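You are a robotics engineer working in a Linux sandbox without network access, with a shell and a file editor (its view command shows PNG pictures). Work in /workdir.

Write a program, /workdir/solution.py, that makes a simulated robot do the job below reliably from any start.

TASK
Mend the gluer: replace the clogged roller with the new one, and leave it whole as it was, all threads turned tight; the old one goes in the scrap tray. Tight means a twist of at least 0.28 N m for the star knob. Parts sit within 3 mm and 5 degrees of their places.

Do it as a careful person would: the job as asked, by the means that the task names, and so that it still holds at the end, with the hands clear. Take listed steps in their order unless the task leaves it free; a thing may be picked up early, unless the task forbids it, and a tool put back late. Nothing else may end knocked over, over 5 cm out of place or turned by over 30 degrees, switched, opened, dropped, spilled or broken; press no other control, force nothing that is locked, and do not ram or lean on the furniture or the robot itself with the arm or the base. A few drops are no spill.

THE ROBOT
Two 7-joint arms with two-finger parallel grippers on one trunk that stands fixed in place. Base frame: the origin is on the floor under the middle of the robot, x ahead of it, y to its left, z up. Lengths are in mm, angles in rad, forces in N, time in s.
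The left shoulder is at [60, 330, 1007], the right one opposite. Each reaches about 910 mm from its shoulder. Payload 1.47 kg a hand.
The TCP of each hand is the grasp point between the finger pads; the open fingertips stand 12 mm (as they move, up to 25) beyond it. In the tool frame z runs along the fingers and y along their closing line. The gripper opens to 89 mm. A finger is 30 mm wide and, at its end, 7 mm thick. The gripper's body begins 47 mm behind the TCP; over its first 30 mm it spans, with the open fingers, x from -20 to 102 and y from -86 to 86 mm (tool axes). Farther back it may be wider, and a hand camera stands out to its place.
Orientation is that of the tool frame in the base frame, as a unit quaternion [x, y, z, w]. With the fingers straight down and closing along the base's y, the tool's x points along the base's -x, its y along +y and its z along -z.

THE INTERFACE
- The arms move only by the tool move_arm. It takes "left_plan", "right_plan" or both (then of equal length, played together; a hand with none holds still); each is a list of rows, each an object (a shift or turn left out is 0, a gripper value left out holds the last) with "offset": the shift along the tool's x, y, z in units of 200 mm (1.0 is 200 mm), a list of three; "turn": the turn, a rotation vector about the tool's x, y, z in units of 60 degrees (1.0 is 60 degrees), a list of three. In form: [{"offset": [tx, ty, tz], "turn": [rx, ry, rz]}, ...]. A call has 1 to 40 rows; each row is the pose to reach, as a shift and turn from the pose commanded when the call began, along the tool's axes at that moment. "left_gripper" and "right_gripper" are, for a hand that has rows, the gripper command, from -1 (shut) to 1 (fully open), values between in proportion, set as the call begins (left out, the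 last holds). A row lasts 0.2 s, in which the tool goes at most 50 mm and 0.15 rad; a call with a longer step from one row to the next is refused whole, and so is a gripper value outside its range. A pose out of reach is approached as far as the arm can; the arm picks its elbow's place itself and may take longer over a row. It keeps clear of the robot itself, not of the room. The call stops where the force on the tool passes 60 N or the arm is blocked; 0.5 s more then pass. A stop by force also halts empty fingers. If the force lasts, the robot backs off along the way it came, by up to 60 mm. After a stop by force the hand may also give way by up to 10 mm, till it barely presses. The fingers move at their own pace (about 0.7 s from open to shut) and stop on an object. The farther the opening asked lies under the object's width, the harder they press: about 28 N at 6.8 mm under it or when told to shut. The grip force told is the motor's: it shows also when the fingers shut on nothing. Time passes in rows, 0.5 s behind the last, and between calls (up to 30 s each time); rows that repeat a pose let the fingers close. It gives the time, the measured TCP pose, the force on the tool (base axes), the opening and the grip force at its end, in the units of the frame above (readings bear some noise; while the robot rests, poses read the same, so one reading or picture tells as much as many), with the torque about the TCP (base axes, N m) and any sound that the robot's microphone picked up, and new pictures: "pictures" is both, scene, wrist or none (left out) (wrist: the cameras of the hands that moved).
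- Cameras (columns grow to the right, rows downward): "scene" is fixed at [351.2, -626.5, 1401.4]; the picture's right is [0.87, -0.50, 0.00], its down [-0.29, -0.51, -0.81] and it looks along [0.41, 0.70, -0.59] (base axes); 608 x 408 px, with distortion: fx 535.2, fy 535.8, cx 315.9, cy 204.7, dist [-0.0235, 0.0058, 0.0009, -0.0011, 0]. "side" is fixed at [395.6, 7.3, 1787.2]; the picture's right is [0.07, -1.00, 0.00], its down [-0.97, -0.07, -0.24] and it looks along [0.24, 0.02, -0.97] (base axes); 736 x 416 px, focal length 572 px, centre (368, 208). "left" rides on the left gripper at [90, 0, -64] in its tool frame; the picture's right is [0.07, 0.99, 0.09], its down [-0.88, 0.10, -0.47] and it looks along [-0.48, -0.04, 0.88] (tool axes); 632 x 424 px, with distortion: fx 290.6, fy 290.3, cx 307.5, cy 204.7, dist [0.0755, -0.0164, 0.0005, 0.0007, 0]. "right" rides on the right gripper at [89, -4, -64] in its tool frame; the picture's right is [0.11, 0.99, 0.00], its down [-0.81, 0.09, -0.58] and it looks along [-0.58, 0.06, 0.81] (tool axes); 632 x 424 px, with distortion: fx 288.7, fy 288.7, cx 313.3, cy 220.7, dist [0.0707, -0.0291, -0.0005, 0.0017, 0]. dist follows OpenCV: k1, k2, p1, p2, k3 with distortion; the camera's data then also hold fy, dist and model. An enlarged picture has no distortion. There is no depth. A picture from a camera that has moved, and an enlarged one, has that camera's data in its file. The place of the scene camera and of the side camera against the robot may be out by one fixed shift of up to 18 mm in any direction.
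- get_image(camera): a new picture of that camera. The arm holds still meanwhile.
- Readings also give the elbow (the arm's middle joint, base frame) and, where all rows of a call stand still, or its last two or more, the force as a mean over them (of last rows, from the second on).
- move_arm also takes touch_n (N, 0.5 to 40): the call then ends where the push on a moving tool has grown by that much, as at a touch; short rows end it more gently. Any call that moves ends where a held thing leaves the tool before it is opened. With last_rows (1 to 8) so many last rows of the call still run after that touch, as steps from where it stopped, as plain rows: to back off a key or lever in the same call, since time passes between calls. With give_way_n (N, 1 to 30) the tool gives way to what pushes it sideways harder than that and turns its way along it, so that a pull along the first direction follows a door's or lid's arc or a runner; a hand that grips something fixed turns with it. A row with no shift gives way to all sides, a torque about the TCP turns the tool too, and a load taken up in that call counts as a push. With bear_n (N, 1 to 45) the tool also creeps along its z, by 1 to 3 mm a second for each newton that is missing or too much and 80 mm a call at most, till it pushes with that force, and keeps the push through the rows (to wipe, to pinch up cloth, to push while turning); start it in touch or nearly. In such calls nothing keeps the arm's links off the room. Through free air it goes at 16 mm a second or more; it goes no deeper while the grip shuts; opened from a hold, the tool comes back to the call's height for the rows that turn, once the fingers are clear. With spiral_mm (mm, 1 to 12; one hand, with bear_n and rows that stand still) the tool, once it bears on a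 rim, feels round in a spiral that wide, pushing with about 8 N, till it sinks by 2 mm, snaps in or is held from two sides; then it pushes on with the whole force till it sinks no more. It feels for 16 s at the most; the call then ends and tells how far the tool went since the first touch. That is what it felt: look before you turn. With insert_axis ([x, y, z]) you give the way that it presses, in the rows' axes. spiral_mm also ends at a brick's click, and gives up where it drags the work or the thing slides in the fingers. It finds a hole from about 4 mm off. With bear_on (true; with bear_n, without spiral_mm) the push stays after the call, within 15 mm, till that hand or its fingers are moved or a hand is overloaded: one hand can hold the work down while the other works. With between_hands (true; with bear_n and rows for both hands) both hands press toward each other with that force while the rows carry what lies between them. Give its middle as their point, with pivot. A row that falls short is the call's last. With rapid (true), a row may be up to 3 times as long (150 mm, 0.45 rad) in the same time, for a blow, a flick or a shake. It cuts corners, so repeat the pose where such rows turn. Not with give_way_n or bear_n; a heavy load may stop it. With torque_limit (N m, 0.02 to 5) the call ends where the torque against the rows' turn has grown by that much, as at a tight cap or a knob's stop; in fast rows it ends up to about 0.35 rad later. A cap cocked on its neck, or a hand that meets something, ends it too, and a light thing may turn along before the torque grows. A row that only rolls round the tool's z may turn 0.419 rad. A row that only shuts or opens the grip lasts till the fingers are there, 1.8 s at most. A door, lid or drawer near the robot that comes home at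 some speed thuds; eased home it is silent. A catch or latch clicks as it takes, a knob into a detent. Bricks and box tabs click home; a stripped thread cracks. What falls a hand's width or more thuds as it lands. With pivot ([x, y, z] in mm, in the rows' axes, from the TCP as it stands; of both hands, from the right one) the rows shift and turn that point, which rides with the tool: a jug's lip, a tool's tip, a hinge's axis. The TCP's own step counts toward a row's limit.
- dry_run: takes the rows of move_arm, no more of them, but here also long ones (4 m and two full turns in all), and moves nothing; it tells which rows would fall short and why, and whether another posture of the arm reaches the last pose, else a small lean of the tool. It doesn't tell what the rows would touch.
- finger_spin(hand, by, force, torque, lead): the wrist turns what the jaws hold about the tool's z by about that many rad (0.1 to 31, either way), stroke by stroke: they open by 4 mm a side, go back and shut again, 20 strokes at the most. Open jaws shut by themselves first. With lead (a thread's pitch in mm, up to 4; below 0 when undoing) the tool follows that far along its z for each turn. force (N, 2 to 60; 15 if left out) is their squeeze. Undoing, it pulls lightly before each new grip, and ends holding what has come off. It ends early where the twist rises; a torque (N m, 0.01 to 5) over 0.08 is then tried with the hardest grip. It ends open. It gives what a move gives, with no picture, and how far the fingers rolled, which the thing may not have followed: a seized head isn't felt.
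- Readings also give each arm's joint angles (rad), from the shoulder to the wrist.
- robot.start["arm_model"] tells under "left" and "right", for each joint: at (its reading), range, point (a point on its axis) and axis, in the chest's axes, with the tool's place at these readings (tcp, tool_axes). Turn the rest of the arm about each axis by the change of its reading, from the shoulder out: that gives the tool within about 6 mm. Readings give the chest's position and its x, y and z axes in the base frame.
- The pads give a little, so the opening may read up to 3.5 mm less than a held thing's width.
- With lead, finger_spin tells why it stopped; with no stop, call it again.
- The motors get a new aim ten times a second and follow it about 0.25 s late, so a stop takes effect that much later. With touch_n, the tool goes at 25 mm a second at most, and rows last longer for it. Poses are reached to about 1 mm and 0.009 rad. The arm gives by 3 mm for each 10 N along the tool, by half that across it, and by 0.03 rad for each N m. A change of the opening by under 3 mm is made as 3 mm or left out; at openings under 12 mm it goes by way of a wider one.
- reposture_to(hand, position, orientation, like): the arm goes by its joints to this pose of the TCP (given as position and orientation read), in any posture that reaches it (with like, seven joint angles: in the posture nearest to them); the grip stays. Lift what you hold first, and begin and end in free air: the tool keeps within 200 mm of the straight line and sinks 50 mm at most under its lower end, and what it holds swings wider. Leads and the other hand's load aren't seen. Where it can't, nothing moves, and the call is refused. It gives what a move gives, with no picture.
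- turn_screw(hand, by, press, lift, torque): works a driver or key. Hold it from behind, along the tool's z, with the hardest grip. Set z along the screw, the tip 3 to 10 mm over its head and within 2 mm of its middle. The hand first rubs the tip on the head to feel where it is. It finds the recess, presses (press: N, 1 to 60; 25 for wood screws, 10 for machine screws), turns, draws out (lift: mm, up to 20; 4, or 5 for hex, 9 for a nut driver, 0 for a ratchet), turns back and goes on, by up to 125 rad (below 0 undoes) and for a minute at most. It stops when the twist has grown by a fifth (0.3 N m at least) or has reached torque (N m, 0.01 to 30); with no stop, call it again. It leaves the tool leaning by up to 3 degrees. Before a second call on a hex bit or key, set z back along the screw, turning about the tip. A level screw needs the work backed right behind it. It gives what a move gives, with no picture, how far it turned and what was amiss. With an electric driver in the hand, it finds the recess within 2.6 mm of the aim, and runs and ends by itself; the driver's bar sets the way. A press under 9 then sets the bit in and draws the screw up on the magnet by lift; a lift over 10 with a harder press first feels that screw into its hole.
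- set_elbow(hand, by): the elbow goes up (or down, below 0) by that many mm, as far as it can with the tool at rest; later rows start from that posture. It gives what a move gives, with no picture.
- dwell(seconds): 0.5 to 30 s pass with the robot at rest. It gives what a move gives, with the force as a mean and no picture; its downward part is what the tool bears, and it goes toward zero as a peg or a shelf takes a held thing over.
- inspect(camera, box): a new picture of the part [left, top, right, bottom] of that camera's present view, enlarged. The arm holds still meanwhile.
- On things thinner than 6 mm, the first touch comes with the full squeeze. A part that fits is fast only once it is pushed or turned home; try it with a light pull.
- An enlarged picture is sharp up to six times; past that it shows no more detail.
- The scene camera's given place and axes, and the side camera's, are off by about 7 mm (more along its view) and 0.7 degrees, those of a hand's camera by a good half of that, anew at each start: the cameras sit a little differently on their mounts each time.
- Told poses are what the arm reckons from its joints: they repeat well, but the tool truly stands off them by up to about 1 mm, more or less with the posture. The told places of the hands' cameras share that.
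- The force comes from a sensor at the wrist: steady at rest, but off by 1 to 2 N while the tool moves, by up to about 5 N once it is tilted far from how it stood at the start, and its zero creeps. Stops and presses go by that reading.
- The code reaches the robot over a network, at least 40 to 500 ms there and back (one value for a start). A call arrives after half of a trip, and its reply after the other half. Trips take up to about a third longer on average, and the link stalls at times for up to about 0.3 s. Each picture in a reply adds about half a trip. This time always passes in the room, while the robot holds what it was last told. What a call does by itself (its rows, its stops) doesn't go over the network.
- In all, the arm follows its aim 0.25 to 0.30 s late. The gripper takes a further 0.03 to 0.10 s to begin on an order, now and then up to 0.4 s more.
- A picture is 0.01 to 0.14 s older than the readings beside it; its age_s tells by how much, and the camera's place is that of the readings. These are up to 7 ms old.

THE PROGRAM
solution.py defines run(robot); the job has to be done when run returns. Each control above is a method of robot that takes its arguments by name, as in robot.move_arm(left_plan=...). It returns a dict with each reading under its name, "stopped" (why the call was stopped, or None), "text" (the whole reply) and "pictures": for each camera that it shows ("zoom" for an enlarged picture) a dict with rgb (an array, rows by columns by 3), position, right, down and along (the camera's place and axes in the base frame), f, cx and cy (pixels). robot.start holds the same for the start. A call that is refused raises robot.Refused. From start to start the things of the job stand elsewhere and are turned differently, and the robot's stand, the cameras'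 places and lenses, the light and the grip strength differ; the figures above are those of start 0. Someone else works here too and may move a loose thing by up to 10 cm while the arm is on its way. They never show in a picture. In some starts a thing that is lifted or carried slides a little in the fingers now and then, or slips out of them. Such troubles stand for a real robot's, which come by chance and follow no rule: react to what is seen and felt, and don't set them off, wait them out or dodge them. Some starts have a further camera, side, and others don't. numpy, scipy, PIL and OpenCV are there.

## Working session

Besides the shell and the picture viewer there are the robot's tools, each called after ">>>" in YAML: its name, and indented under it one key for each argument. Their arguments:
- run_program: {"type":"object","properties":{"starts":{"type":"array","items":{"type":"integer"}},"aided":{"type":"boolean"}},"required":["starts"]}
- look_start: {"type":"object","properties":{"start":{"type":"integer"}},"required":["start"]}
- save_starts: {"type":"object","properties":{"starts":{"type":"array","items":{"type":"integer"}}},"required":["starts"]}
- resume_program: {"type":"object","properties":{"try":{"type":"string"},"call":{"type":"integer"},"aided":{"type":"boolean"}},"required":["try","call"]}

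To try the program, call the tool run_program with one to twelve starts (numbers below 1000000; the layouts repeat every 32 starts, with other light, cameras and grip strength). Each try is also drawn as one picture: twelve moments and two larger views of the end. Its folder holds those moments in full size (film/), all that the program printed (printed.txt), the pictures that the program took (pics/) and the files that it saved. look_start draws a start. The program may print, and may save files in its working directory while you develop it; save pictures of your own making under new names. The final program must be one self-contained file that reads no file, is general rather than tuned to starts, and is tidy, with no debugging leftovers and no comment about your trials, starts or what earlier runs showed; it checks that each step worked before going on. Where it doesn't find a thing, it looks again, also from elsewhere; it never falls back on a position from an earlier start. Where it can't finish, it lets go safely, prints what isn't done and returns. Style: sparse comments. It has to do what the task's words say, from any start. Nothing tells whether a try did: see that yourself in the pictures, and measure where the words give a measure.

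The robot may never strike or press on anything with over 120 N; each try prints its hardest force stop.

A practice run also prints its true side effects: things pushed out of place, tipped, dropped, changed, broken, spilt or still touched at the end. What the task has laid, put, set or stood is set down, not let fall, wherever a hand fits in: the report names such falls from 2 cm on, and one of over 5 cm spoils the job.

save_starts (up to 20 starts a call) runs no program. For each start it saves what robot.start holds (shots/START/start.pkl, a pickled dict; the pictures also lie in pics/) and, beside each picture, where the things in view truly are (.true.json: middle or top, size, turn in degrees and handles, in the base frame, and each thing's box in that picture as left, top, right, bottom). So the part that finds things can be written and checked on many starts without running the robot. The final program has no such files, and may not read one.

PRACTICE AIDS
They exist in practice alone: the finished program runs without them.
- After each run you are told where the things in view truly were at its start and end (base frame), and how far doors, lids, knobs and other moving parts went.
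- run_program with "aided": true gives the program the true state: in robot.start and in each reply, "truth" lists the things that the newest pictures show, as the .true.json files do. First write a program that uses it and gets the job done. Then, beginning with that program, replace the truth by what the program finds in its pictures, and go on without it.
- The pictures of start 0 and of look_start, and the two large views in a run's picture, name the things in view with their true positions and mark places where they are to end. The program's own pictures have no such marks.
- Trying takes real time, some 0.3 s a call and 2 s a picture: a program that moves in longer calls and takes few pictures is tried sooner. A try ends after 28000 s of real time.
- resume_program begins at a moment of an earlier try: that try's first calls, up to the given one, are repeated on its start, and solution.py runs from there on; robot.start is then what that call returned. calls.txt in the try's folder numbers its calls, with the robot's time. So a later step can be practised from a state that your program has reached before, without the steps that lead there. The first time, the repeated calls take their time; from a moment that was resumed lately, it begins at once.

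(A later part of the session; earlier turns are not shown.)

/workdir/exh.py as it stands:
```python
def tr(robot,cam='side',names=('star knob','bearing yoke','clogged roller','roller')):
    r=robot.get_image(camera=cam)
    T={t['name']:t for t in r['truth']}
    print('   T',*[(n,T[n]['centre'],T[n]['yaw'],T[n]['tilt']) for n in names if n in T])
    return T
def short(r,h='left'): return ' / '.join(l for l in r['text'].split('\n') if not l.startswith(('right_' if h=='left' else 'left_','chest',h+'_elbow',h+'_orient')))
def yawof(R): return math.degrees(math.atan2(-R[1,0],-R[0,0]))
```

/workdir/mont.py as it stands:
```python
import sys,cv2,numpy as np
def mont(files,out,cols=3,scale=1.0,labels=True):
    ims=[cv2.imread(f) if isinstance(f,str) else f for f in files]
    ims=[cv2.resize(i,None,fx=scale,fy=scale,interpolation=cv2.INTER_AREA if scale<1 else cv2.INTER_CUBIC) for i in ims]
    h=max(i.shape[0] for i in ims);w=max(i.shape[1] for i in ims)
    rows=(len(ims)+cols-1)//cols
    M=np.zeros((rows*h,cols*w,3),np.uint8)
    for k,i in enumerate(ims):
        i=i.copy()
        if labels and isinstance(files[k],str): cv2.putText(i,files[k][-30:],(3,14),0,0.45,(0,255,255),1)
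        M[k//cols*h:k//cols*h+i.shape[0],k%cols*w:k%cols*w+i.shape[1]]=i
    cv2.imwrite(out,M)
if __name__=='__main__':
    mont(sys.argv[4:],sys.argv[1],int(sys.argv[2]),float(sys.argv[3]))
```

>>> resume_program:
  try: "runs/004_start0"
  call: 10
  aided: true

```text
start 0: the program ran to its end; ended at 173 s after 11 calls; force stops 0; side effects: cem knob is still touched; picture: runs/005_start0/film.png
truly, at the start (base frame, mm): roller middle [696.0, -246.0, 768.0], turned -38.0 degrees; bearing yoke middle [635.0, 66.0, 822.0], turned -94.0 degrees; star knob middle [677.0, 63.0, 845.0], turned -130.0 degrees; clogged roller middle [614.0, 63.0, 806.0], turned -94.0 degrees; cem scrap top [660.0, 324.0, 744.0], turned -105.0 degrees; scrap tray middle [660.0, 324.0, 758.0], turned -105.0 degrees
truly, at the end (base frame, mm): roller middle [696.0, -246.0, 768.0], turned -38.0 degrees; bearing yoke middle [636.0, 65.0, 822.0], turned -94.0 degrees; star knob middle [677.0, 63.0, 850.0], turned -178.0 degrees; clogged roller middle [614.0, 63.0, 806.0], turned -94.0 degrees; cem scrap top [660.0, 324.0, 744.0], turned -105.0 degrees; leaflet middle [912.0, -42.0, 873.0], turned -93.0 degrees; scrap tray middle [660.0, 324.0, 758.0], turned -105.0 degrees; roller cradle middle [689.0, -246.0, 758.0], turned -95.0 degrees
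122.00265250541021 [677.8  62.6 861.2]
   T ('star knob', [677.0, 63.0, 850.0], 62.0, 0)
left go [677.8  62.6 861.2] -> [677.5  62.9 861. ] rot err 0.003 w 57.5 f [ 0.  -0.1  0. ] tq [ 0.02  0.01 -0.01] q [ 2.953 -1.309 -1.689  1.061 -1.283  1.597 -2.244] None
left go [677.5  62.9 861. ] -> [677.5  63.1 861.9] rot err 0.003 w 39.2 f [0.1 0.1 2.7] tq [0.06 0.03 0.01] q [ 2.955 -1.307 -1.691  1.061 -1.283  1.599 -2.244] None
left go [677.8  62.6 861.2] -> [677.5  63.1 862. ] rot err 0.005 w 39.2 f [-2.6  2.8  3.2] tq [-0.02 -0.01 -0.02] q [ 2.958 -1.29  -1.721  1.059 -1.251  1.583 -1.721] None
left go [677.8  62.6 861.2] -> [677.5  63.2 862.1] rot err 0.003 w 39.2 f [-5.7  3.2  4.7] tq [ 0.09  0.09 -0.01] q [ 2.96  -1.271 -1.752  1.063 -1.222  1.564 -1.211] None
left go [677.8  62.6 861.2] -> [677.4  63.2 862.2] rot err 0.003 w 39.2 f [-8.4  3.4  7.5] tq [ 0.33 -0.28 -0.01] q [ 2.965 -1.251 -1.787  1.063 -1.189  1.548 -0.689] None
left go [677.8  62.6 861.2] -> [677.4  63.2 862.3] rot err 0.002 w 39.2 f [-11.6   5.3  10.8] tq [ 0.83 -0.32 -0.02] q [ 2.971 -1.232 -1.822  1.061 -1.152  1.531 -0.175] None
left go [677.8  62.6 864.2] -> [677.3  63.1 862.2] rot err 0.004 w 39.2 f [-5.8  8.5  6. ] tq [-0.02  0.31  0.  ] q [ 2.972 -1.23  -1.824  1.063 -1.154  1.531 -0.173] None
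   T ('star knob', [677.0, 63.0, 850.0], -178.0, 0)
left go [677.3  63.1 912.2] -> [677.5  63.3 862.4] rot err 0.023 w 39.2 f [ 0.7 -2.8 -5.4] tq [ 0.73 -0.44 -0.01] q [ 2.985 -1.237 -1.822  1.03  -1.14   1.55  -0.187] stopped in row 5 (left hand): the arm was blocked; the commanded pose is now the measured one
   T ('star knob', [677.0, 63.0, 850.0], -178.0, 0)
```

```bash
cd /workdir; cat > lib0.py <<'E'
import math, pickle
import numpy as np, cv2
from scipy.spatial.transform import Rotation as Rot
np.set_printoptions(precision=2,suppress=True,linewidth=200)
def unit(v):
    v=np.asarray(v,float); return v/np.linalg.norm(v)
def rz(a): return Rot.from_euler('z',a,degrees=True).as_matrix()
def ry(a): return Rot.from_euler('y',a,degrees=True).as_matrix()
def rx(a): return Rot.from_euler('x',a,degrees=True).as_matrix()
DOWN=np.diag([-1.,1.,-1.])
def down(yaw): return rz(yaw)@DOWN

class Arm:
    def __init__(s,robot,side):
        s.robot=robot; s.side=side; s.take(robot.start); s.sync()
    def sync(s): s.cp=s.p.copy(); s.cR=s.R.copy()
    def take(s,r):
        s.r=r; h=s.side
        s.p=np.array(r[h+'_position'],float); s.R=Rot.from_quat(r[h+'_orientation']).as_matrix()
        s.width=r[h+'_width']; s.f=np.array(r.get(h+'_mean force',r[h+'_ft_force'])); s.tq=np.array(r[h+'_wrist_torque']); s.q=np.array(r[h+'_joint angles'])
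        return r
    def rows(s,p,R,step=40,turn=0.12,hold=0):
        d=s.cR.T@(np.asarray(p,float)-s.cp); w=Rot.from_matrix(s.cR.T@R).as_rotvec()
        n=max(1,math.ceil(np.linalg.norm(d)/step),math.ceil(np.linalg.norm(w)/turn))
        rows=[{'offset':list(d*k/n/200),'turn':list(w*k/n/(math.pi/3))} for k in range(1,n+1)]
        return rows+[rows[-1]]*hold
    def go(s,p=None,R=None,grip=None,step=40,turn=0.12,hold=0,quiet=False,**kw):
        p=s.cp if p is None else np.array(p,float); R=s.cR if R is None else R
        if grip is not None: kw[s.side+'_gripper']=float(np.clip(grip/88.8*2-1,-1,1))
        rows=s.rows(p,R,step,turn,hold)
        r=s.take(s.robot.move_arm(**{s.side+'_plan':rows[:40]},**kw))
        extra=[l for l in r['text'].split('\n') if not l.startswith(('left_','right_','chest','time'))]
        if not quiet or extra: print(s.side[0],np.round(p,1),'->',s.p,'re %.3f'%np.linalg.norm(Rot.from_matrix(s.R.T@R).as_rotvec()),'w',s.width,r[s.side+'_grasp_force'],'f',s.f,'tq',s.tq,'q7',s.q[6],*extra)
        s.cp=p.copy(); s.cR=R.copy()
        if r['stopped'] or 'bear_n' in kw or 'give_way_n' in kw or np.linalg.norm(s.p-p)>12 : s.sync()
        return r
E
cat > ex3.py <<'E'
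def run(robot):
    L=Arm(robot,'left')
    print(yawof(L.R),L.p)
    K=('star knob',)
    tr(robot,'left',K)
    y=yawof(L.R); p=L.p.copy()
    for i in range(12):
        L.go(p,down(y-120),grip=58,turn=0.4,quiet=True)
        L.go(grip=0,hold=2)
        for j in (-60,0):
            L.go(p,down(y+j),turn=0.2,hold=2,torque_limit=0.5)
        L.go(p+[0,0,3],hold=3)
        tr(robot,'left',K)
        if L.f[2]>-2.5 and L.p[2]>p[2]+2.3: break
        p=p+[0,0,1.25/3]
        L.go(p,quiet=True)
        L.go(grip=58,hold=1,quiet=True)
    L.go(L.p+[0,0,50],step=10)
    tr(robot,'left',K)
    robot.inspect(camera='left',box=[200,150,440,320])
    robot.inspect(camera='scene',box=[240,150,360,270])
E
cat lib0.py exh.py ex3.py > solution.py
```

```text
(no output)
```

>>> resume_program:
  try: "runs/004_start0"
  call: 10
  aided: true

```text
start 0: the program ran to its end; ended at 223 s after 43 calls; force stops 0; side effects: cem knob is still touched; picture: runs/006_start0/film.png
truly, at the start (base frame, mm): roller middle [696.0, -246.0, 768.0], turned -38.0 degrees; bearing yoke middle [635.0, 66.0, 822.0], turned -94.0 degrees; star knob middle [677.0, 63.0, 845.0], turned -130.0 degrees; clogged roller middle [614.0, 63.0, 806.0], turned -94.0 degrees; cem scrap top [660.0, 324.0, 744.0], turned -105.0 degrees; scrap tray middle [660.0, 324.0, 758.0], turned -105.0 degrees
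truly, at the end (base frame, mm): roller middle [696.0, -246.0, 768.0], turned -38.0 degrees; bearing yoke middle [636.0, 65.0, 822.0], turned -94.0 degrees; star knob middle [678.0, 63.0, 904.0], turned -58.0 degrees; clogged roller middle [614.0, 63.0, 806.0], turned -94.0 degrees; cem scrap top [660.0, 324.0, 744.0], turned -105.0 degrees; leaflet middle [912.0, -42.0, 873.0], turned -93.0 degrees; scrap tray middle [660.0, 324.0, 758.0], turned -105.0 degrees; roller cradle middle [689.0, -246.0, 758.0], turned -95.0 degrees
6 862.4] -> [677.6  62.6 862. ] re 0.006 w 57.5 0.0 f [-0.2 -0.2  0.3] tq [ 0.05 -0.02  0.02] q7 -2.251 left joints allow a turn about the tool's z of: [0.698, -5.411]
l [677.8  62.6 862.4] -> [677.7  63.1 862.4] re 0.003 w 39.2 27.8 f [0.   0.07 0.36] tq [0.05 0.02 0.01] q7 -2.248 left joints allow a turn about the tool's z of: [0.698, -5.411]
l [677.8  62.6 862.4] -> [677.4  63.4 862.7] re 0.006 w 39.2 27.7 f [0.6  2.27 0.47] tq [-0.01  0.02 -0.01] q7 -1.204 left joints allow a turn about the tool's z of: [1.745, -4.363]
l [677.8  62.6 862.4] -> [677.1  63.4 862.9] re 0.007 w 39.2 28.2 f [-3.09  3.52  1.16] tq [ 0.06 -0.02 -0.01] q7 -0.168 left joints allow a turn about the tool's z of: [2.793, -3.316]
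l [677.8  62.6 865.4] -> [677.1  63.4 862.9] re 0.005 w 39.2 27.6 f [-2.34  2.71 -3.5 ] tq [ 0.   -0.17  0.01] q7 -0.171 left joints allow a turn about the tool's z of: [2.793, -3.316]
   T ('star knob', [677.0, 63.0, 851.0], -178.0, 0)
l [677.8  62.6 862.9] -> [677.1  63.4 862.9] re 0.006 w 39.2 28.0 f [-4.3  3.3  0.3] tq [0.08 0.09 0.03] q7 -0.171 left joints allow a turn about the tool's z of: [2.793, -3.316]
l [677.8  62.6 862.9] -> [677.1  63.4 863. ] re 0.006 w 57.5 0.0 f [-0.13  0.02  0.14] tq [0.04 0.   0.01] q7 -0.171 left joints allow a turn about the tool's z of: [2.793, -3.316]
l [677.8  62.6 862.9] -> [677.5  62.7 862.6] re 0.001 w 57.5 0.0 f [0.4 0.5 0.4] tq [-0.04  0.06  0.01] q7 -2.248 left joints allow a turn about the tool's z of: [0.698, -5.411]
l [677.8  62.6 862.9] -> [677.5  63.1 862.8] re 0.003 w 38.8 28.3 f [0.07 0.15 0.38] tq [0.03 0.03 0.01] q7 -2.248 left joints allow a turn about the tool's z of: [0.698, -5.411]
l [677.8  62.6 862.9] -> [677.7  63.4 862.9] re 0.002 w 38.8 28.2 f [-1.41  1.01  0.56] tq [0.02 0.04 0.  ] q7 -1.213 left joints allow a turn about the tool's z of: [1.745, -4.363]
l [677.8  62.6 862.9] -> [677.5  63.  863. ] re 0.003 w 38.8 28.1 f [-0.2   0.53  0.36] tq [ 0.02 -0.01  0.02] q7 -0.18 left joints allow a turn about the tool's z of: [2.793, -3.316]
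l [677.8  62.6 865.9] -> [677.8  62.6 865.4] re 0.002 w 38.8 27.6 f [ 0.06 -0.12 -0.2 ] tq [0.02 0.02 0.  ] q7 -0.183 left joints allow a turn about the tool's z of: [2.793, -3.316]
   T ('star knob', [678.0, 62.0, 854.0], -58.0, 0)
l [677.8  62.6 915.4] -> [677.6  62.4 915.9] re 0.002 w 38.8 28.0 f [-0.1 -0.3 -0.4] tq [ 0.03 -0.01  0.01] q7 -0.218 left joints allow a turn about the tool's z of: [2.793, -3.316]
   T ('star knob', [678.0, 63.0, 904.0], -58.0, 0)
```

```bash
cd /workdir; sed -i "s/if not l.startswith(('left_','right_','chest','time'))\]/if not l.startswith(('left_','right_','chest','time','left joints','right joints'))]/" lib0.py; sed 's/left joints allow.*//' runs/006_start0/printed.txt | grep "T (\|86[3-9]\.[0-9]\] ->"; P=runs/006_start0/pics; python3 mont.py v/a.png 3 1 $(ls $P/*.png | tail -3)
```

```text
   T ('star knob', [677.0, 63.0, 850.0], 62.0, 0)
l [677.8  62.6 864.2] -> [677.3  63.4 861.5] re 0.003 w 39.2 27.0 f [-2.84  1.93 -4.18] tq [0.07 0.05 0.03] q7 -0.169 
   T ('star knob', [677.0, 63.0, 850.0], -178.0, 0)
l [677.8  62.6 864.6] -> [677.4  63.4 861.9] re 0.004 w 39.2 28.4 f [-3.26  1.18 -3.86] tq [0.03 0.02 0.02] q7 -0.168 
   T ('star knob', [677.0, 63.0, 851.0], -57.0, 0)
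   T ('star knob', [677.0, 63.0, 851.0], 62.0, 0)
l [677.8  62.6 865.4] -> [677.1  63.4 862.9] re 0.005 w 39.2 27.6 f [-2.34  2.71 -3.5 ] tq [ 0.   -0.17  0.01] q7 -0.171 
   T ('star knob', [677.0, 63.0, 851.0], -178.0, 0)
l [677.8  62.6 865.9] -> [677.8  62.6 865.4] re 0.002 w 38.8 27.6 f [ 0.06 -0.12 -0.2 ] tq [0.02 0.02 0.  ] q7 -0.183 
   T ('star knob', [678.0, 62.0, 854.0], -58.0, 0)
   T ('star knob', [678.0, 63.0, 904.0], -58.0, 0)
```

View /workdir/v/a.png

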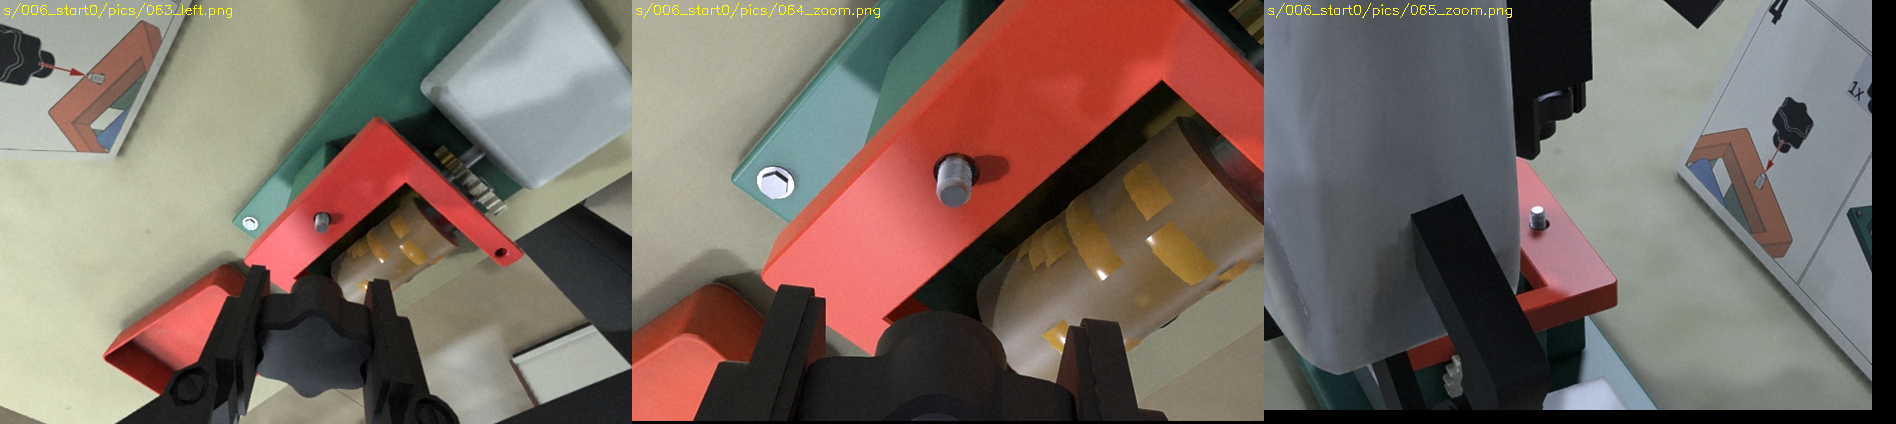

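```bash
cd /workdir; tail -5 runs/006_start0/calls.txt; cat > ex4.py <<'E'
def run(robot):
    L=Arm(robot,'left')
    K=('star knob',)
    y=yawof(L.R); p=np.array([677.7,62.6,862.9])
    for off in ([0,0],[1.5,0],[0,3],[-4,0]):
        print('offset',off)
        L.go(p+[*off,15],down(y),quiet=True)
        L.go(p+[*off,-8],step=1.5,touch_n=3)
        L.go(hold=2)
        tr(robot,'left',K)
    L.go(p+[0,0,15],down(y),quiet=True)
    L.go(p+[0,0,-8],step=1.5,touch_n=3)
    p[2]=L.p[2]-2
    for i in range(24):
        L.go(p,down(y-120),turn=0.2,hold=2,torque_limit=0.4)
        if L.r['stopped']: break
        if i<2: 
            L.go(p+[0,0,5],hold=3); L.go(p+[0,0,2])
        tr(robot,'left',K)
        L.go(grip=58,hold=1,quiet=True)
        p=p-[0,0,1.25/3]
        L.go(p+[0,0,2 if i==0 else 0],down(y),turn=0.4,quiet=True)
        if i==0: p[2]+=2
        L.go(grip=0,hold=2,quiet=True)
    L.go(hold=3)
    tr(robot,'left',K)
    for i in range(6):
        L.go(R=rz(-1.5)@L.cR,hold=3)
    tr(robot,'left',K)
    L.go(grip=58,hold=1)
    L.go(L.p+[0,0,50],step=10)
    tr(robot,'left',K)
E
cat lib0.py exh.py ex4.py > solution.py
```

```text
49 220.0 s get_image
50 222.0 s move_arm
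51 222.2 s get_image
52 222.6 s inspect
53 223.0 s inspect
```

>>> resume_program:
  try: "runs/006_start0"
  call: 51
  aided: true

```text
start 0: the program ran to its end; ended at 444 s after 125 calls; force stops 0; side effects: none; picture: runs/007_start0/film.png
truly, at the start (base frame, mm): roller middle [696.0, -246.0, 768.0], turned -38.0 degrees; bearing yoke middle [635.0, 66.0, 822.0], turned -94.0 degrees; star knob middle [677.0, 63.0, 845.0], turned -130.0 degrees; clogged roller middle [614.0, 63.0, 806.0], turned -94.0 degrees; cem scrap top [660.0, 324.0, 744.0], turned -105.0 degrees; scrap tray middle [660.0, 324.0, 758.0], turned -105.0 degrees
truly, at the end (base frame, mm): roller middle [696.0, -246.0, 768.0], turned -38.0 degrees; bearing yoke middle [636.0, 65.0, 822.0], turned -94.0 degrees; star knob middle [677.0, 63.0, 844.0], turned -106.0 degrees; clogged roller middle [614.0, 63.0, 806.0], turned -94.0 degrees; cem scrap top [660.0, 324.0, 744.0], turned -105.0 degrees; leaflet middle [912.0, -42.0, 873.0], turned -93.0 degrees; scrap tray middle [660.0, 324.0, 758.0], turned -105.0 degrees; roller cradle middle [689.0, -246.0, 758.0], turned -95.0 degrees
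0, 0)
l [677.7  62.6 858.1] -> [676.1  63.  859.6] re 0.007 w 39.2 28.4 f [-9.24  2.53  1.29] tq [0.02 0.08 0.  ] q7 -2.255
   T ('star knob', [677.0, 63.0, 846.0], -179.0, 0)
l [677.7  62.6 857.7] -> [676.3  63.1 859.2] re 0.012 w 39.2 28.0 f [-6.72  2.31  1.2 ] tq [-0.21  0.46  0.03] q7 -2.258
   T ('star knob', [677.0, 63.0, 846.0], 61.0, 0)
l [677.7  62.6 857.3] -> [675.8  63.1 859.1] re 0.011 w 39.2 27.8 f [-10.52   3.2    1.76] tq [-0.5   0.44  0.04] q7 -2.255
   T ('star knob', [677.0, 63.0, 846.0], -59.0, 0)
l [677.7  62.6 856.9] -> [676.3  63.1 858.7] re 0.007 w 39.2 28.0 f [-7.3   2.1   1.19] tq [ 0.98 -0.2  -0.03] q7 -2.253
   T ('star knob', [677.0, 63.0, 845.0], -179.0, 0)
l [677.7  62.6 856.4] -> [676.1  63.1 857.4] re 0.011 w 39.2 27.1 f [-6.44  1.95  0.4 ] tq [-0.61  0.38  0.04] q7 -2.257
   T ('star knob', [677.0, 63.0, 845.0], 61.0, 0)
l [677.7  62.6 856. ] -> [676.3  63.2 857.6] re 0.011 w 39.2 27.6 f [-8.08  3.29  1.13] tq [ 0.91 -0.36 -0.01] q7 -2.258
   T ('star knob', [677.0, 63.0, 844.0], -59.0, 0)
l [677.7  62.6 855.6] -> [677.2  61.6 857.4] re 1.355 w 39.2 27.4 f [-3.  -2.4  0.3] tq [-0.09 -1.27 -0.46] q7 -0.908 stopped in row 6 (left hand): the torque grew by the amount asked; the commanded pose is now the measured one
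l [677.2  61.6 857.4] -> [677.3  61.8 857.1] re 0.013 w 39.2 27.9 f [-1.08 -1.77  0.86] tq [-0.5   0.33 -0.46] q7 -0.895
   T ('star knob', [677.0, 63.0, 844.0], -100.0, 0)
l [677.2  61.6 857.4] -> [677.2  61.9 856.7] re 0.018 w 39.2 27.8 f [-0.98 -1.81  0.4 ] tq [-0.27  0.47 -0.12] q7 -0.915
l [677.2  61.6 857.4] -> [677.2  62.  856.4] re 0.023 w 39.2 27.9 f [-0.89 -1.72  0.39] tq [-0.36 -1.34  0.04] q7 -0.939
l [677.2  61.6 857.4] -> [677.2  62.3 856.3] re 0.025 w 39.2 28.0 f [-0.86 -1.67  0.37] tq [0.53 1.06 0.48] q7 -0.963
l [677.2  61.6 857.4] -> [677.2  62.5 856. ] re 0.028 w 39.2 28.3 f [-0.6  -1.3   0.15] tq [ 0.29 -0.44  0.58] q7 -0.986
l [677.2  61.6 857.4] -> [677.2  62.5 855.6] re 0.026 w 39.5 27.7 f [ 0.01 -1.08 -0.15] tq [0.9  0.53 0.71] q7 -1.014
l [677.2  61.6 857.4] -> [677.2  62.6 855.3] re 0.034 w 39.5 28.1 f [-0.18 -0.7  -0.25] tq [-0.71 -0.46  0.21] q7 -1.035
   T ('star knob', [677.0, 63.0, 844.0], -106.0, 0)
l [677.2  61.6 857.4] -> [677.3  62.8 855.2] re 0.034 w 58.0 0.0 f [-0.37 -0.29 -0.01] tq [ 0.02 -0.06  0.  ] q7 -1.037
l [677.3  62.8 905.2] -> [677.5  63.2 905.3] re 0.015 w 58.0 0.1 f [-0.3 -0.2  0.2] tq [ 0.03 -0.05  0.  ] q7 -1.082
   T ('star knob', [677.0, 63.0, 844.0], -106.0, 0)
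```

```bash
cd /workdir; head -48 runs/007_start0/printed.txt | sed 's/; the commanded pose is now the measured one//;s/stopped in row//'
```

```text
offset [0, 0]
l [677.7  62.6 854.9] -> [677.3  63.2 863. ] re 0.004 w 38.8 27.7 f [-0.6  2.4 -2.9] tq [ 0.12 -0.08  0.01] q7 -0.178  11 (left hand): the force on the tool changed by as much as was asked; the commanded pose now lies on the row's line, as far along as the tool got
l [677.3  63.2 863. ] -> [677.3  63.3 864.4] re 0.005 w 38.8 27.7 f [-2.38  0.81 -3.18] tq [0.07 0.08 0.  ] q7 -0.178
   T ('star knob', [679.0, 62.0, 855.0], -58.0, 1)
offset [1.5, 0]
l [679.2  62.6 854.9] -> [680.3  61.8 864.6] re 0.004 w 39.2 27.1 f [-0.1 -0.4  0.6] tq [0.07 0.01 0.01] q7 -0.183  13 (left hand): the force on the tool changed by as much as was asked; the commanded pose now lies on the row's line, as far along as the tool got
l [680.3  61.8 864.6] -> [680.3  61.8 864.6] re 0.000 w 39.2 27.8 f [-0.15 -0.19  0.4 ] tq [0.03 0.02 0.  ] q7 -0.183
   T ('star knob', [680.0, 62.0, 853.0], -58.0, 0)
offset [0, 3]
l [677.7  65.6 854.9] -> [677.4  63.3 863. ] re 0.008 w 39.2 27.6 f [ 3.6 -4.2 -1.4] tq [ 0.02 -0.02 -0.01] q7 -0.173  12 (left hand): the force on the tool changed by as much as was asked; the commanded pose now lies on the row's line, as far along as the tool got
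l [677.4  63.3 863. ] -> [677.5  63.3 863. ] re 0.005 w 39.2 27.4 f [ 2.   -4.3  -1.75] tq [-0.02 -0.2   0.02] q7 -0.178
   T ('star knob', [677.0, 63.0, 852.0], -58.0, 0)
offset [-4, 0]
l [673.7  62.6 854.9] -> [673.1  64.5 864.8] re 0.010 w 39.2 27.5 f [ 0.1 -0.3  0.7] tq [ 0.07 -0.01  0.01] q7 -0.171  13 (left hand): the force on the tool changed by as much as was asked; the commanded pose now lies on the row's line, as far along as the tool got
l [673.1  64.5 864.8] -> [673.4  65.  864.8] re 0.000 w 39.2 27.5 f [ 0.03 -0.13  0.41] tq [ 0.05 -0.01  0.01] q7 -0.173
   T ('star knob', [673.0, 65.0, 853.0], -58.0, 1)
l [677.7  62.6 854.9] -> [677.4  63.2 863.1] re 0.002 w 39.2 28.1 f [ 0.4 -0.9 -3.6] tq [ 0.06 -0.04  0.01] q7 -0.176  11 (left hand): the force on the tool changed by as much as was asked; the commanded pose now lies on the row's line, as far along as the tool got
l [677.7  62.6 861.1] -> [677.5  63.1 862.8] re 0.005 w 39.2 27.7 f [-4.33  2.26  0.21] tq [-0.05 -0.11  0.03] q7 -2.255
l [677.7  62.6 866.1] -> [677.5  63.1 862.8] re 0.002 w 39.2 26.8 f [-3.39  1.23 -8.33] tq [0.05 0.06 0.02] q7 -2.251
l [677.7  62.6 863.1] -> [677.6  63.1 862.8] re 0.003 w 39.2 27.4 f [-6.2  3.4 -4.7] tq [-0.06 -0.27 -0.01] q7 -2.251
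   T ('star knob', [677.0, 63.0, 851.0], -178.0, 0)
l [677.7  62.6 862.7] -> [676.2  63.  864. ] re 0.013 w 39.2 27.8 f [-6.3   1.44  0.97] tq [ 0.41 -0.02 -0.02] q7 -2.26
l [677.7  62.6 867.7] -> [676.2  63.  863.5] re 0.014 w 39.2 27.6 f [-3.33  0.52 -7.  ] tq [ 0.35 -0.06 -0.01] q7 -2.26
l [677.7  62.6 864.7] -> [676.6  62.8 863.2] re 0.011 w 39.2 28.0 f [-3.   5.  -4.7] tq [0.24 0.04 0.01] q7 -2.258
   T ('star knob', [677.0, 63.0, 851.0], 62.0, 0)
l [677.7  62.6 862.3] -> [676.3  63.2 863.5] re 0.011 w 39.2 27.8 f [-6.94  1.44  0.99] tq [0.15 0.13 0.02] q7 -2.26
   T ('star knob', [677.0, 63.0, 851.0], -59.0, 0)
l [677.7  62.6 861.9] -> [676.2  63.2 863. ] re 0.013 w 39.2 27.7 f [-8.63  2.3   1.11] tq [0.06 0.07 0.  ] q7 -2.262
   T ('star knob', [677.0, 63.0, 850.0], -180.0, 0)
l [677.7  62.6 861.4] -> [675.9  63.  862.5] re 0.012 w 39.2 28.1 f [-8.14  1.42  0.63] tq [-0.09 -0.34  0.01] q7 -2.258
   T ('star knob', [677.0, 63.0, 850.0], 60.0, 0)
l [677.7  62.6 861. ] -> [675.7  63.1 862.9] re 0.007 w 39.2 27.7 f [-9.95  2.44  2.47] tq [0.12 0.13 0.  ] q7 -2.253
   T ('star knob', [677.0, 63.0, 849.0], -59.0, 0)
l [677.7  62.6 860.6] -> [676.4  63.1 862.3] re 0.012 w 39.2 27.9 f [-7.51  3.74  1.25] tq [0.06 0.08 0.01] q7 -2.258
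   T ('star knob', [677.0, 63.0, 849.0], -179.0, 0)
l [677.7  62.6 860.2] -> [676.2  63.  861.2] re 0.010 w 39.2 27.9 f [-6.5   1.9   0.41] tq [-1.02  0.15  0.03] q7 -2.258
   T ('star knob', [677.0, 63.0, 848.0], 61.0, 0)
l [677.7  62.6 859.8] -> [676.   62.8 861.2] re 0.007 w 39.2 27.8 f [-7.55  0.87  1.02] tq [0.18 0.13 0.02] q7 -2.251
   T ('star knob', [677.0, 63.0, 848.0], -59.0, 0)
l [677.7  62.6 859.4] -> [676.   62.9 860.8] re 0.006 w 39.2 27.5 f [-7.58  1.27  1.  ] tq [0.14 0.1  0.01] q7 -2.253
   T ('star knob', [677.0, 63.0, 848.0], -179.0, 0)
l [677.7  62.6 858.9] -> [676.5  63.  860.1] re 0.012 w 39.2 27.6 f [-6.06  3.01  1.13] tq [0.32 0.11 0.01] q7 -2.26
   T ('star knob', [677.0, 63.0, 847.0], 61.0, 0)
l [677.7  62.6 858.5] -> [676.   63.  860.2] re 0.016 w 39.2 28.2 f [-9.53  1.92  2.45] tq [ 1.18 -0.08 -0.03] q7 -2.264
   T ('star knob', [677.0, 63.0, 847.0], -59.0, 0)
l [677.7  62.6 858.1] -> [676.1  63.  859.6] re 0.007 w 39.2 28.4 f [-9.24  2.53  1.29] tq [0.02 0.08 0.  ] q7 -2.255
   T ('star knob', [677.0, 63.0, 846.0], -179.0, 0)
l [677.7  62.6 857.7] -> [676.3  63.1 859.2] re 0.012 w 39.2 28.0 f [-6.72  2.31  1.2 ] tq [-0.21  0.46  0.03] q7 -2.258
```

```bash
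cd /workdir; cat > ex5.py <<'E'
def run(robot):
    L=Arm(robot,'left'); R=Arm(robot,'right')
    G=rz(-4); g=np.array([635.3,66,822])
    P=lambda x,y,z: g+G@np.array([x,y,z],float)
    # knob on the motor
    L.go(P(0,-125,80),down(86))
    L.go(P(0,-125,10),step=20)
    L.go(P(0,-125,-40),step=4,touch_n=3)
    L.go(grip=58,hold=2); L.sync()
    L.go(L.p+[0,0,70]); T=tr(robot,'left')
    L.go(P(41,0,90),down(86),grip=52); robot.get_image(camera='left')
    L.go(P(41,0,30)); L.go(P(41,0,17),step=3,touch_n=5); 
    L.go(grip=0,hold=3); robot.get_image(camera='left')
    L.go(P(41,0,22),step=2,hold=2); L.go(P(41,0,45),step=4,hold=2); tr(robot,'left')
    L.go(P(41,0,120),hold=2); tr(robot,'left')
    robot.inspect(camera='scene',box=[200,130,360,290])
    L.go([600,500,942],down(86)); tr(robot)
    robot.inspect(camera='scene',box=[210,180,360,340])
    robot.inspect(camera='side',box=[285,150,450,275])
    L.go([600,500,790]); L.go([600,500,750],step=4,touch_n=3);L.go(grip=52,hold=2); L.sync()
    L.go(L.p+[0,0,70]); T=tr(robot,'left')
    L.go([600,500,942])
    L.go(P(-21,0,90),down(86),grip=56); robot.get_image(camera='left')
    L.go(P(-21,0,20)); L.go(P(-21,0,-3),step=3,touch_n=5); 
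    L.go(grip=0,hold=3); tr(robot,'left')
    L.go(P(-21,0,3),step=2,hold=2); L.go(P(-21,0,25),step=4,hold=2); tr(robot,'left')
    L.go(P(-21,0,110),hold=2); tr(robot,'left')
    L.go([660,324,930],down(75)); 
    robot.inspect(camera='scene',box=[210,180,360,340])
    robot.inspect(camera='side',box=[285,150,450,275])
    L.go([660,324,810]); L.go([660,324,760],step=4,touch_n=3);tr(robot,'left');L.go(grip=56,hold=2); L.sync()
    L.go(L.p+[0,0,100]); T=tr(robot,'left')
    L.go(P(0,0,90),down(86),grip=88);robot.get_image(camera='left')
    L.go(P(0,0,70),down(40),grip=88);robot.get_image(camera='left')
    L.go(P(0,0,70),down(-4),grip=88);robot.get_image(camera='left')
    L.go(P(-30,0,70),down(-50),grip=88);robot.get_image(camera='left')
E
cat lib0.py exh.py ex5.py > solution.py
```

```text
(no output)
```

>>> resume_program:
  try: "runs/006_start0"
  call: 51
  aided: true

```text
start 0: the program ran to its end; ended at 297 s after 56 calls; force stops 0; side effects: none; picture: runs/008_start0/film.png
truly, at the start (base frame, mm): roller middle [696.0, -246.0, 768.0], turned -38.0 degrees; bearing yoke middle [635.0, 66.0, 822.0], turned -94.0 degrees; star knob middle [677.0, 63.0, 845.0], turned -130.0 degrees; clogged roller middle [614.0, 63.0, 806.0], turned -94.0 degrees; cem scrap top [660.0, 324.0, 744.0], turned -105.0 degrees; scrap tray middle [660.0, 324.0, 758.0], turned -105.0 degrees
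truly, at the end (base frame, mm): roller middle [696.0, -246.0, 768.0], turned -38.0 degrees; bearing yoke middle [559.0, 502.0, 748.0], turned -94.0 degrees; star knob middle [578.0, 446.0, 770.0], turned -68.0 degrees; clogged roller middle [657.0, 320.0, 765.0], turned -105.0 degrees; cem scrap top [660.0, 324.0, 744.0], turned -105.0 degrees; scrap tray middle [660.0, 324.0, 758.0], turned -105.0 degrees; leaflet middle [912.0, -42.0, 873.0], turned -93.0 degrees; roller cradle middle [689.0, -246.0, 758.0], turned -95.0 degrees
, [559.0, 502.0, 748.0], -94.0, 0) ('clogged roller', [614.0, 63.0, 806.0], -94.0, 0) ('roller', [696.0, -246.0, 768.0], -38.0, 15)
l [614.4  67.5 825. ] -> [613.7  66.7 822.7] re 0.004 w 41.5 27.6 f [ 2.32 -0.59 -2.05] tq [ 0.04 -0.05 -0.03] q7 -0.572
l [614.4  67.5 847. ] -> [613.1  66.6 846.5] re 0.002 w 41.5 27.9 f [-0.22 -0.15 -0.94] tq [ 0.02 -0.02  0.  ] q7 -0.578
   T ('star knob', [578.0, 446.0, 770.0], -68.0, 0) ('bearing yoke', [559.0, 502.0, 748.0], -94.0, 0) ('clogged roller', [613.0, 62.0, 834.0], -94.0, 1) ('roller', [696.0, -246.0, 768.0], -38.0, 15)
l [614.4  67.5 932. ] -> [613.3  66.8 931.4] re 0.002 w 41.5 28.0 f [-0.29 -0.11 -0.73] tq [ 0.04 -0.01  0.  ] q7 -0.613
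   T ('star knob', [578.0, 446.0, 770.0], -68.0, 0) ('bearing yoke', [559.0, 502.0, 748.0], -94.0, 0) ('clogged roller', [613.0, 63.0, 919.0], -94.0, 1) ('roller', [696.0, -246.0, 768.0], -38.0, 15)
l [660. 324. 930.] -> [659.6 322.8 929.5] re 0.003 w 41.5 27.7 f [-0.2 -0.3 -1. ] tq [ 0.06 -0.02  0.  ] q7 -1.199
l [660. 324. 810.] -> [659.7 323.2 810.4] re 0.003 w 41.5 27.8 f [-0.2 -0.2 -0.8] tq [ 0.04 -0.01  0.  ] q7 -1.164
l [660. 324. 760.] -> [659.7 323.4 777.2] re 0.003 w 41.5 27.7 f [ 0.  -0.7  0.4] tq [ 0.08 -0.07 -0.01] q7 -1.161 stopped in row 11 (left hand): the force on the tool changed by as much as was asked; the commanded pose now lies on the row's line, as far along as the tool got
   T ('star knob', [578.0, 446.0, 770.0], -68.0, 0) ('bearing yoke', [559.0, 502.0, 748.0], -94.0, 0) ('clogged roller', [658.0, 319.0, 765.0], -105.0, 1) ('roller', [696.0, -246.0, 768.0], -38.0, 15)
l [659.7 323.4 777.2] -> [659.6 323.4 777.2] re 0.000 w 55.5 0.1 f [-0.24 -0.27  0.25] tq [ 0.04 -0.02  0.01] q7 -1.161
l [659.6 323.4 877.2] -> [658.8 323.2 876.6] re 0.002 w 55.5 0.1 f [-0.1 -0.1  0.2] tq [ 0.02 -0.01  0.  ] q7 -1.178
   T ('star knob', [578.0, 446.0, 770.0], -68.0, 0) ('bearing yoke', [559.0, 502.0, 748.0], -94.0, 0) ('clogged roller', [657.0, 320.0, 765.0], -105.0, 3) ('roller', [696.0, -246.0, 768.0], -38.0, 15)
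l [635.3  66.  912. ] -> [634.5  65.8 910.3] re 0.004 w 88.8 0.1 f [ 0.  -0.2  0.3] tq [0.04 0.01 0.  ] q7 -0.656
l [635.3  66.  892. ] -> [634.3  66.  890.3] re 0.004 w 88.8 0.1 f [-0.1 -0.4  0.4] tq [ 0.06 -0.01  0.  ] q7 -1.449
l [635.3  66.  892. ] -> [634.3  66.3 890.2] re 0.005 w 88.8 0.0 f [-0.3 -0.2  0.1] tq [ 0.04 -0.03  0.  ] q7 -2.21
l [605.4  68.1 892. ] -> [604.8  68.1 890.1] re 0.004 w 88.8 0.0 f [-0.1 -0.3  0.4] tq [0.06 0.   0.  ] q7 -2.936
```

```bash
cd /workdir; head -30 runs/008_start0/printed.txt | sed 's/; the commanded pose .*//;s/stopped in row//;s/(.roller.*//' | cut -c1-170; P=runs/008_start0/pics; ls $P/*.png | xargs -n1 basename | tr '\n' ' '
```

```text
l [626.6 -58.7 902. ] -> [661.5  26.  910.8] re 0.438 w 38.8 27.6 f [ 0.  -0.3 -0.3] tq [0.05 0.02 0.  ] q7 -0.311 left hand out of reach, approached as far as the arm ca
l [626.6 -58.7 832. ] -> [659.4  20.8 905.3] re 0.003 w 38.8 27.7 f [ 0.  -0.2 -0.1] tq [0.03 0.   0.01] q7 -0.291 left hand out of reach, approached as far as the arm ca
l [626.6 -58.7 782. ] -> [654.6  10.  885.5] re 0.010 w 38.8 28.0 f [-0.1 -0.3 -0.3] tq [0.05 0.   0.01] q7 -0.251 left hand out of reach, approached as far as the arm ca
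l [654.6  10.  885.5] -> [654.6  10.  885.5] re 0.003 w 57.5 0.1 f [-0.01 -0.24  0.14] tq [0.04 0.01 0.  ] q7 -0.251
l [654.6  10.  955.5] -> [654.   10.4 892.4] re 0.000 w 57.5 0.1 f [-0.1 -0.1  0.1] tq [ 0.03 -0.01  0.  ] q7 -0.253 left hand out of reach, approached as far as the arm 
   T ('star knob', [655.0, 9.0, 844.0], -68.0, 0) ('bearing yoke', [636.0, 65.0, 822.0], -94.0, 0) ('clogged roller', [614.0, 63.0, 806.0], -94.0, 0) 
l [676.2  63.1 912. ] -> [676.5  63.8 912.7] re 0.007 w 51.5 0.0 f [ 0.1 -0.3  0.2] tq [0.05 0.02 0.  ] q7 -0.789
l [676.2  63.1 852. ] -> [676.4  63.1 852.7] re 0.007 w 51.5 0.0 f [ 0.1 -0.3  0.6] tq [0.04 0.02 0.  ] q7 -0.75
l [676.2  63.1 839. ] -> [677.   63.5 839.4] re 0.007 w 51.5 0.1 f [-0.1 -0.2  0.2] tq [ 0.04 -0.01  0.  ] q7 -0.747
l [676.2  63.1 839. ] -> [677.   63.4 839.7] re 0.007 w 34.0 27.9 f [ 0.17 -0.06  0.48] tq [-0.06  0.19  0.04] q7 -0.747
l [676.2  63.1 844. ] -> [676.8  63.8 843.3] re 0.007 w 34.0 28.4 f [ 0.05 -0.2  -2.68] tq [ 0.08 -0.06  0.  ] q7 -0.747
l [676.2  63.1 867. ] -> [677.1  63.4 867.2] re 0.007 w 34.0 28.2 f [-0.14 -0.27 -2.63] tq [ 0.09 -0.06  0.  ] q7 -0.759
   T ('star knob', [654.0, 9.0, 872.0], -68.0, 0) ('bearing yoke', [635.0, 65.0, 850.0], -94.0, 0) ('clogged roller', [614.0, 63.0, 806.0], -94.0, 0) 
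l [676.2  63.1 942. ] -> [676.7  63.2 942.6] re 0.007 w 34.0 28.2 f [-0.22 -0.05 -2.44] tq [ 0.06 -0.05 -0.01] q7 -0.817
   T ('star knob', [654.0, 9.0, 947.0], -68.0, 0) ('bearing yoke', [635.0, 65.0, 925.0], -94.0, 0) ('clogged roller', [614.0, 63.0, 806.0], -94.0, 0) 
l [600. 500. 942.] -> [599.6 500.5 940.9] re 0.007 w 34.0 27.9 f [ 0.1 -0.7 -2.6] tq [ 0.11 -0.04  0.  ] q7 -1.25
   T ('star knob', [577.0, 447.0, 945.0], -68.0, 0) ('bearing yoke', [558.0, 503.0, 923.0], -94.0, 0) ('clogged roller', [614.0, 63.0, 806.0], -94.0, 0) 
l [600. 500. 790.] -> [600.2 499.6 789. ] re 0.007 w 34.0 28.4 f [-0.2 -0.3 -2.7] tq [ 0.06 -0.08  0.  ] q7 -1.218
l [600. 500. 750.] -> [600.5 500.3 765.6] re 0.007 w 34.0 28.3 f [-0.1 -0.1 -1.8] tq [-0.01  0.    0.  ] q7 -1.218  8 (left hand): the force on the tool changed by as muc
l [600.5 500.3 765.6] -> [600.6 500.3 765.6] re 0.000 w 51.5 0.0 f [-0.17 -0.3  -0.2 ] tq [ 0.05 -0.01  0.  ] q7 -1.218
l [600.6 500.3 835.6] -> [600.  500.  835.5] re 0.001 w 51.5 0.1 f [-0.1 -0.1  0.1] tq [0.03 0.   0.01] q7 -1.222
   T ('star knob', [578.0, 446.0, 770.0], -68.0, 0) ('bearing yoke', [559.0, 502.0, 748.0], -94.0, 0) ('clogged roller', [614.0, 63.0, 806.0], -94.0, 0) 
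l [600. 500. 942.] -> [599.9 498.6 941.8] re 0.000 w 51.5 0.0 f [0.  0.1 0. ] tq [0.   0.01 0.  ] q7 -1.248
l [614.4  67.5 912. ] -> [614.2  67.4 911.1] re 0.003 w 55.5 0.0 f [0.2 0.  0.3] tq [0.02 0.01 0.01] q7 -0.606
l [614.4  67.5 842. ] -> [612.8  66.2 841.5] re 0.002 w 55.5 0.0 f [-0.4 -0.3  0.2] tq [ 0.06 -0.05  0.01] q7 -0.574
l [614.4  67.5 819. ] -> [613.4  67.  818.2] re 0.002 w 55.5 0.1 f [-0.3 -0.1  0.1] tq [ 0.03 -0.03  0.  ] q7 -0.571
l [614.4  67.5 819. ] -> [613.8  67.2 818.4] re 0.004 w 41.5 28.1 f [ 2.16 -0.51  0.28] tq [ 0.02 -0.07 -0.07] q7 -0.571
   T ('star knob', [578.0, 446.0, 770.0], -68.0, 0) ('bearing yoke', [559.0, 502.0, 748.0], -94.0, 0) ('clogged roller', [614.0, 63.0, 806.0], -94.0, 0) 
l [614.4  67.5 825. ] -> [613.7  66.7 822.7] re 0.004 w 41.5 27.6 f [ 2.32 -0.59 -2.05] tq [ 0.04 -0.05 -0.03] q7 -0.572
l [614.4  67.5 847. ] -> [613.1  66.6 846.5] re 0.002 w 41.5 27.9 f [-0.22 -0.15 -0.94] tq [ 0.02 -0.02  0.  ] q7 -0.578
065_left.png 071_left.png 073_left.png 078_left.png 081_left.png 083_left.png 084_zoom.png 087_side.png 088_zoom.png 089_zoom.png 094_left.png 097_left.png 102_left.png 105_left.png 107_left.png 110_zoom.png 111_zoom.png 114_left.png 117_left.png 119_left.png 122_left.png 124_left.png 126_left.png 
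```

```bash
cd /workdir; P=runs/008_start0/pics; python3 mont.py v/a.png 2 1.4 $P/110_zoom.png $P/111_zoom.png $P/119_left.png $P/122_left.png $P/124_left.png $P/126_left.png; python3 mont.py v/b.png 3 1 $P/073_left.png $P/078_left.png $P/083_left.png $P/084_zoom.png $P/102_left.png $P/107_left.png
```

```text
(no output)
```

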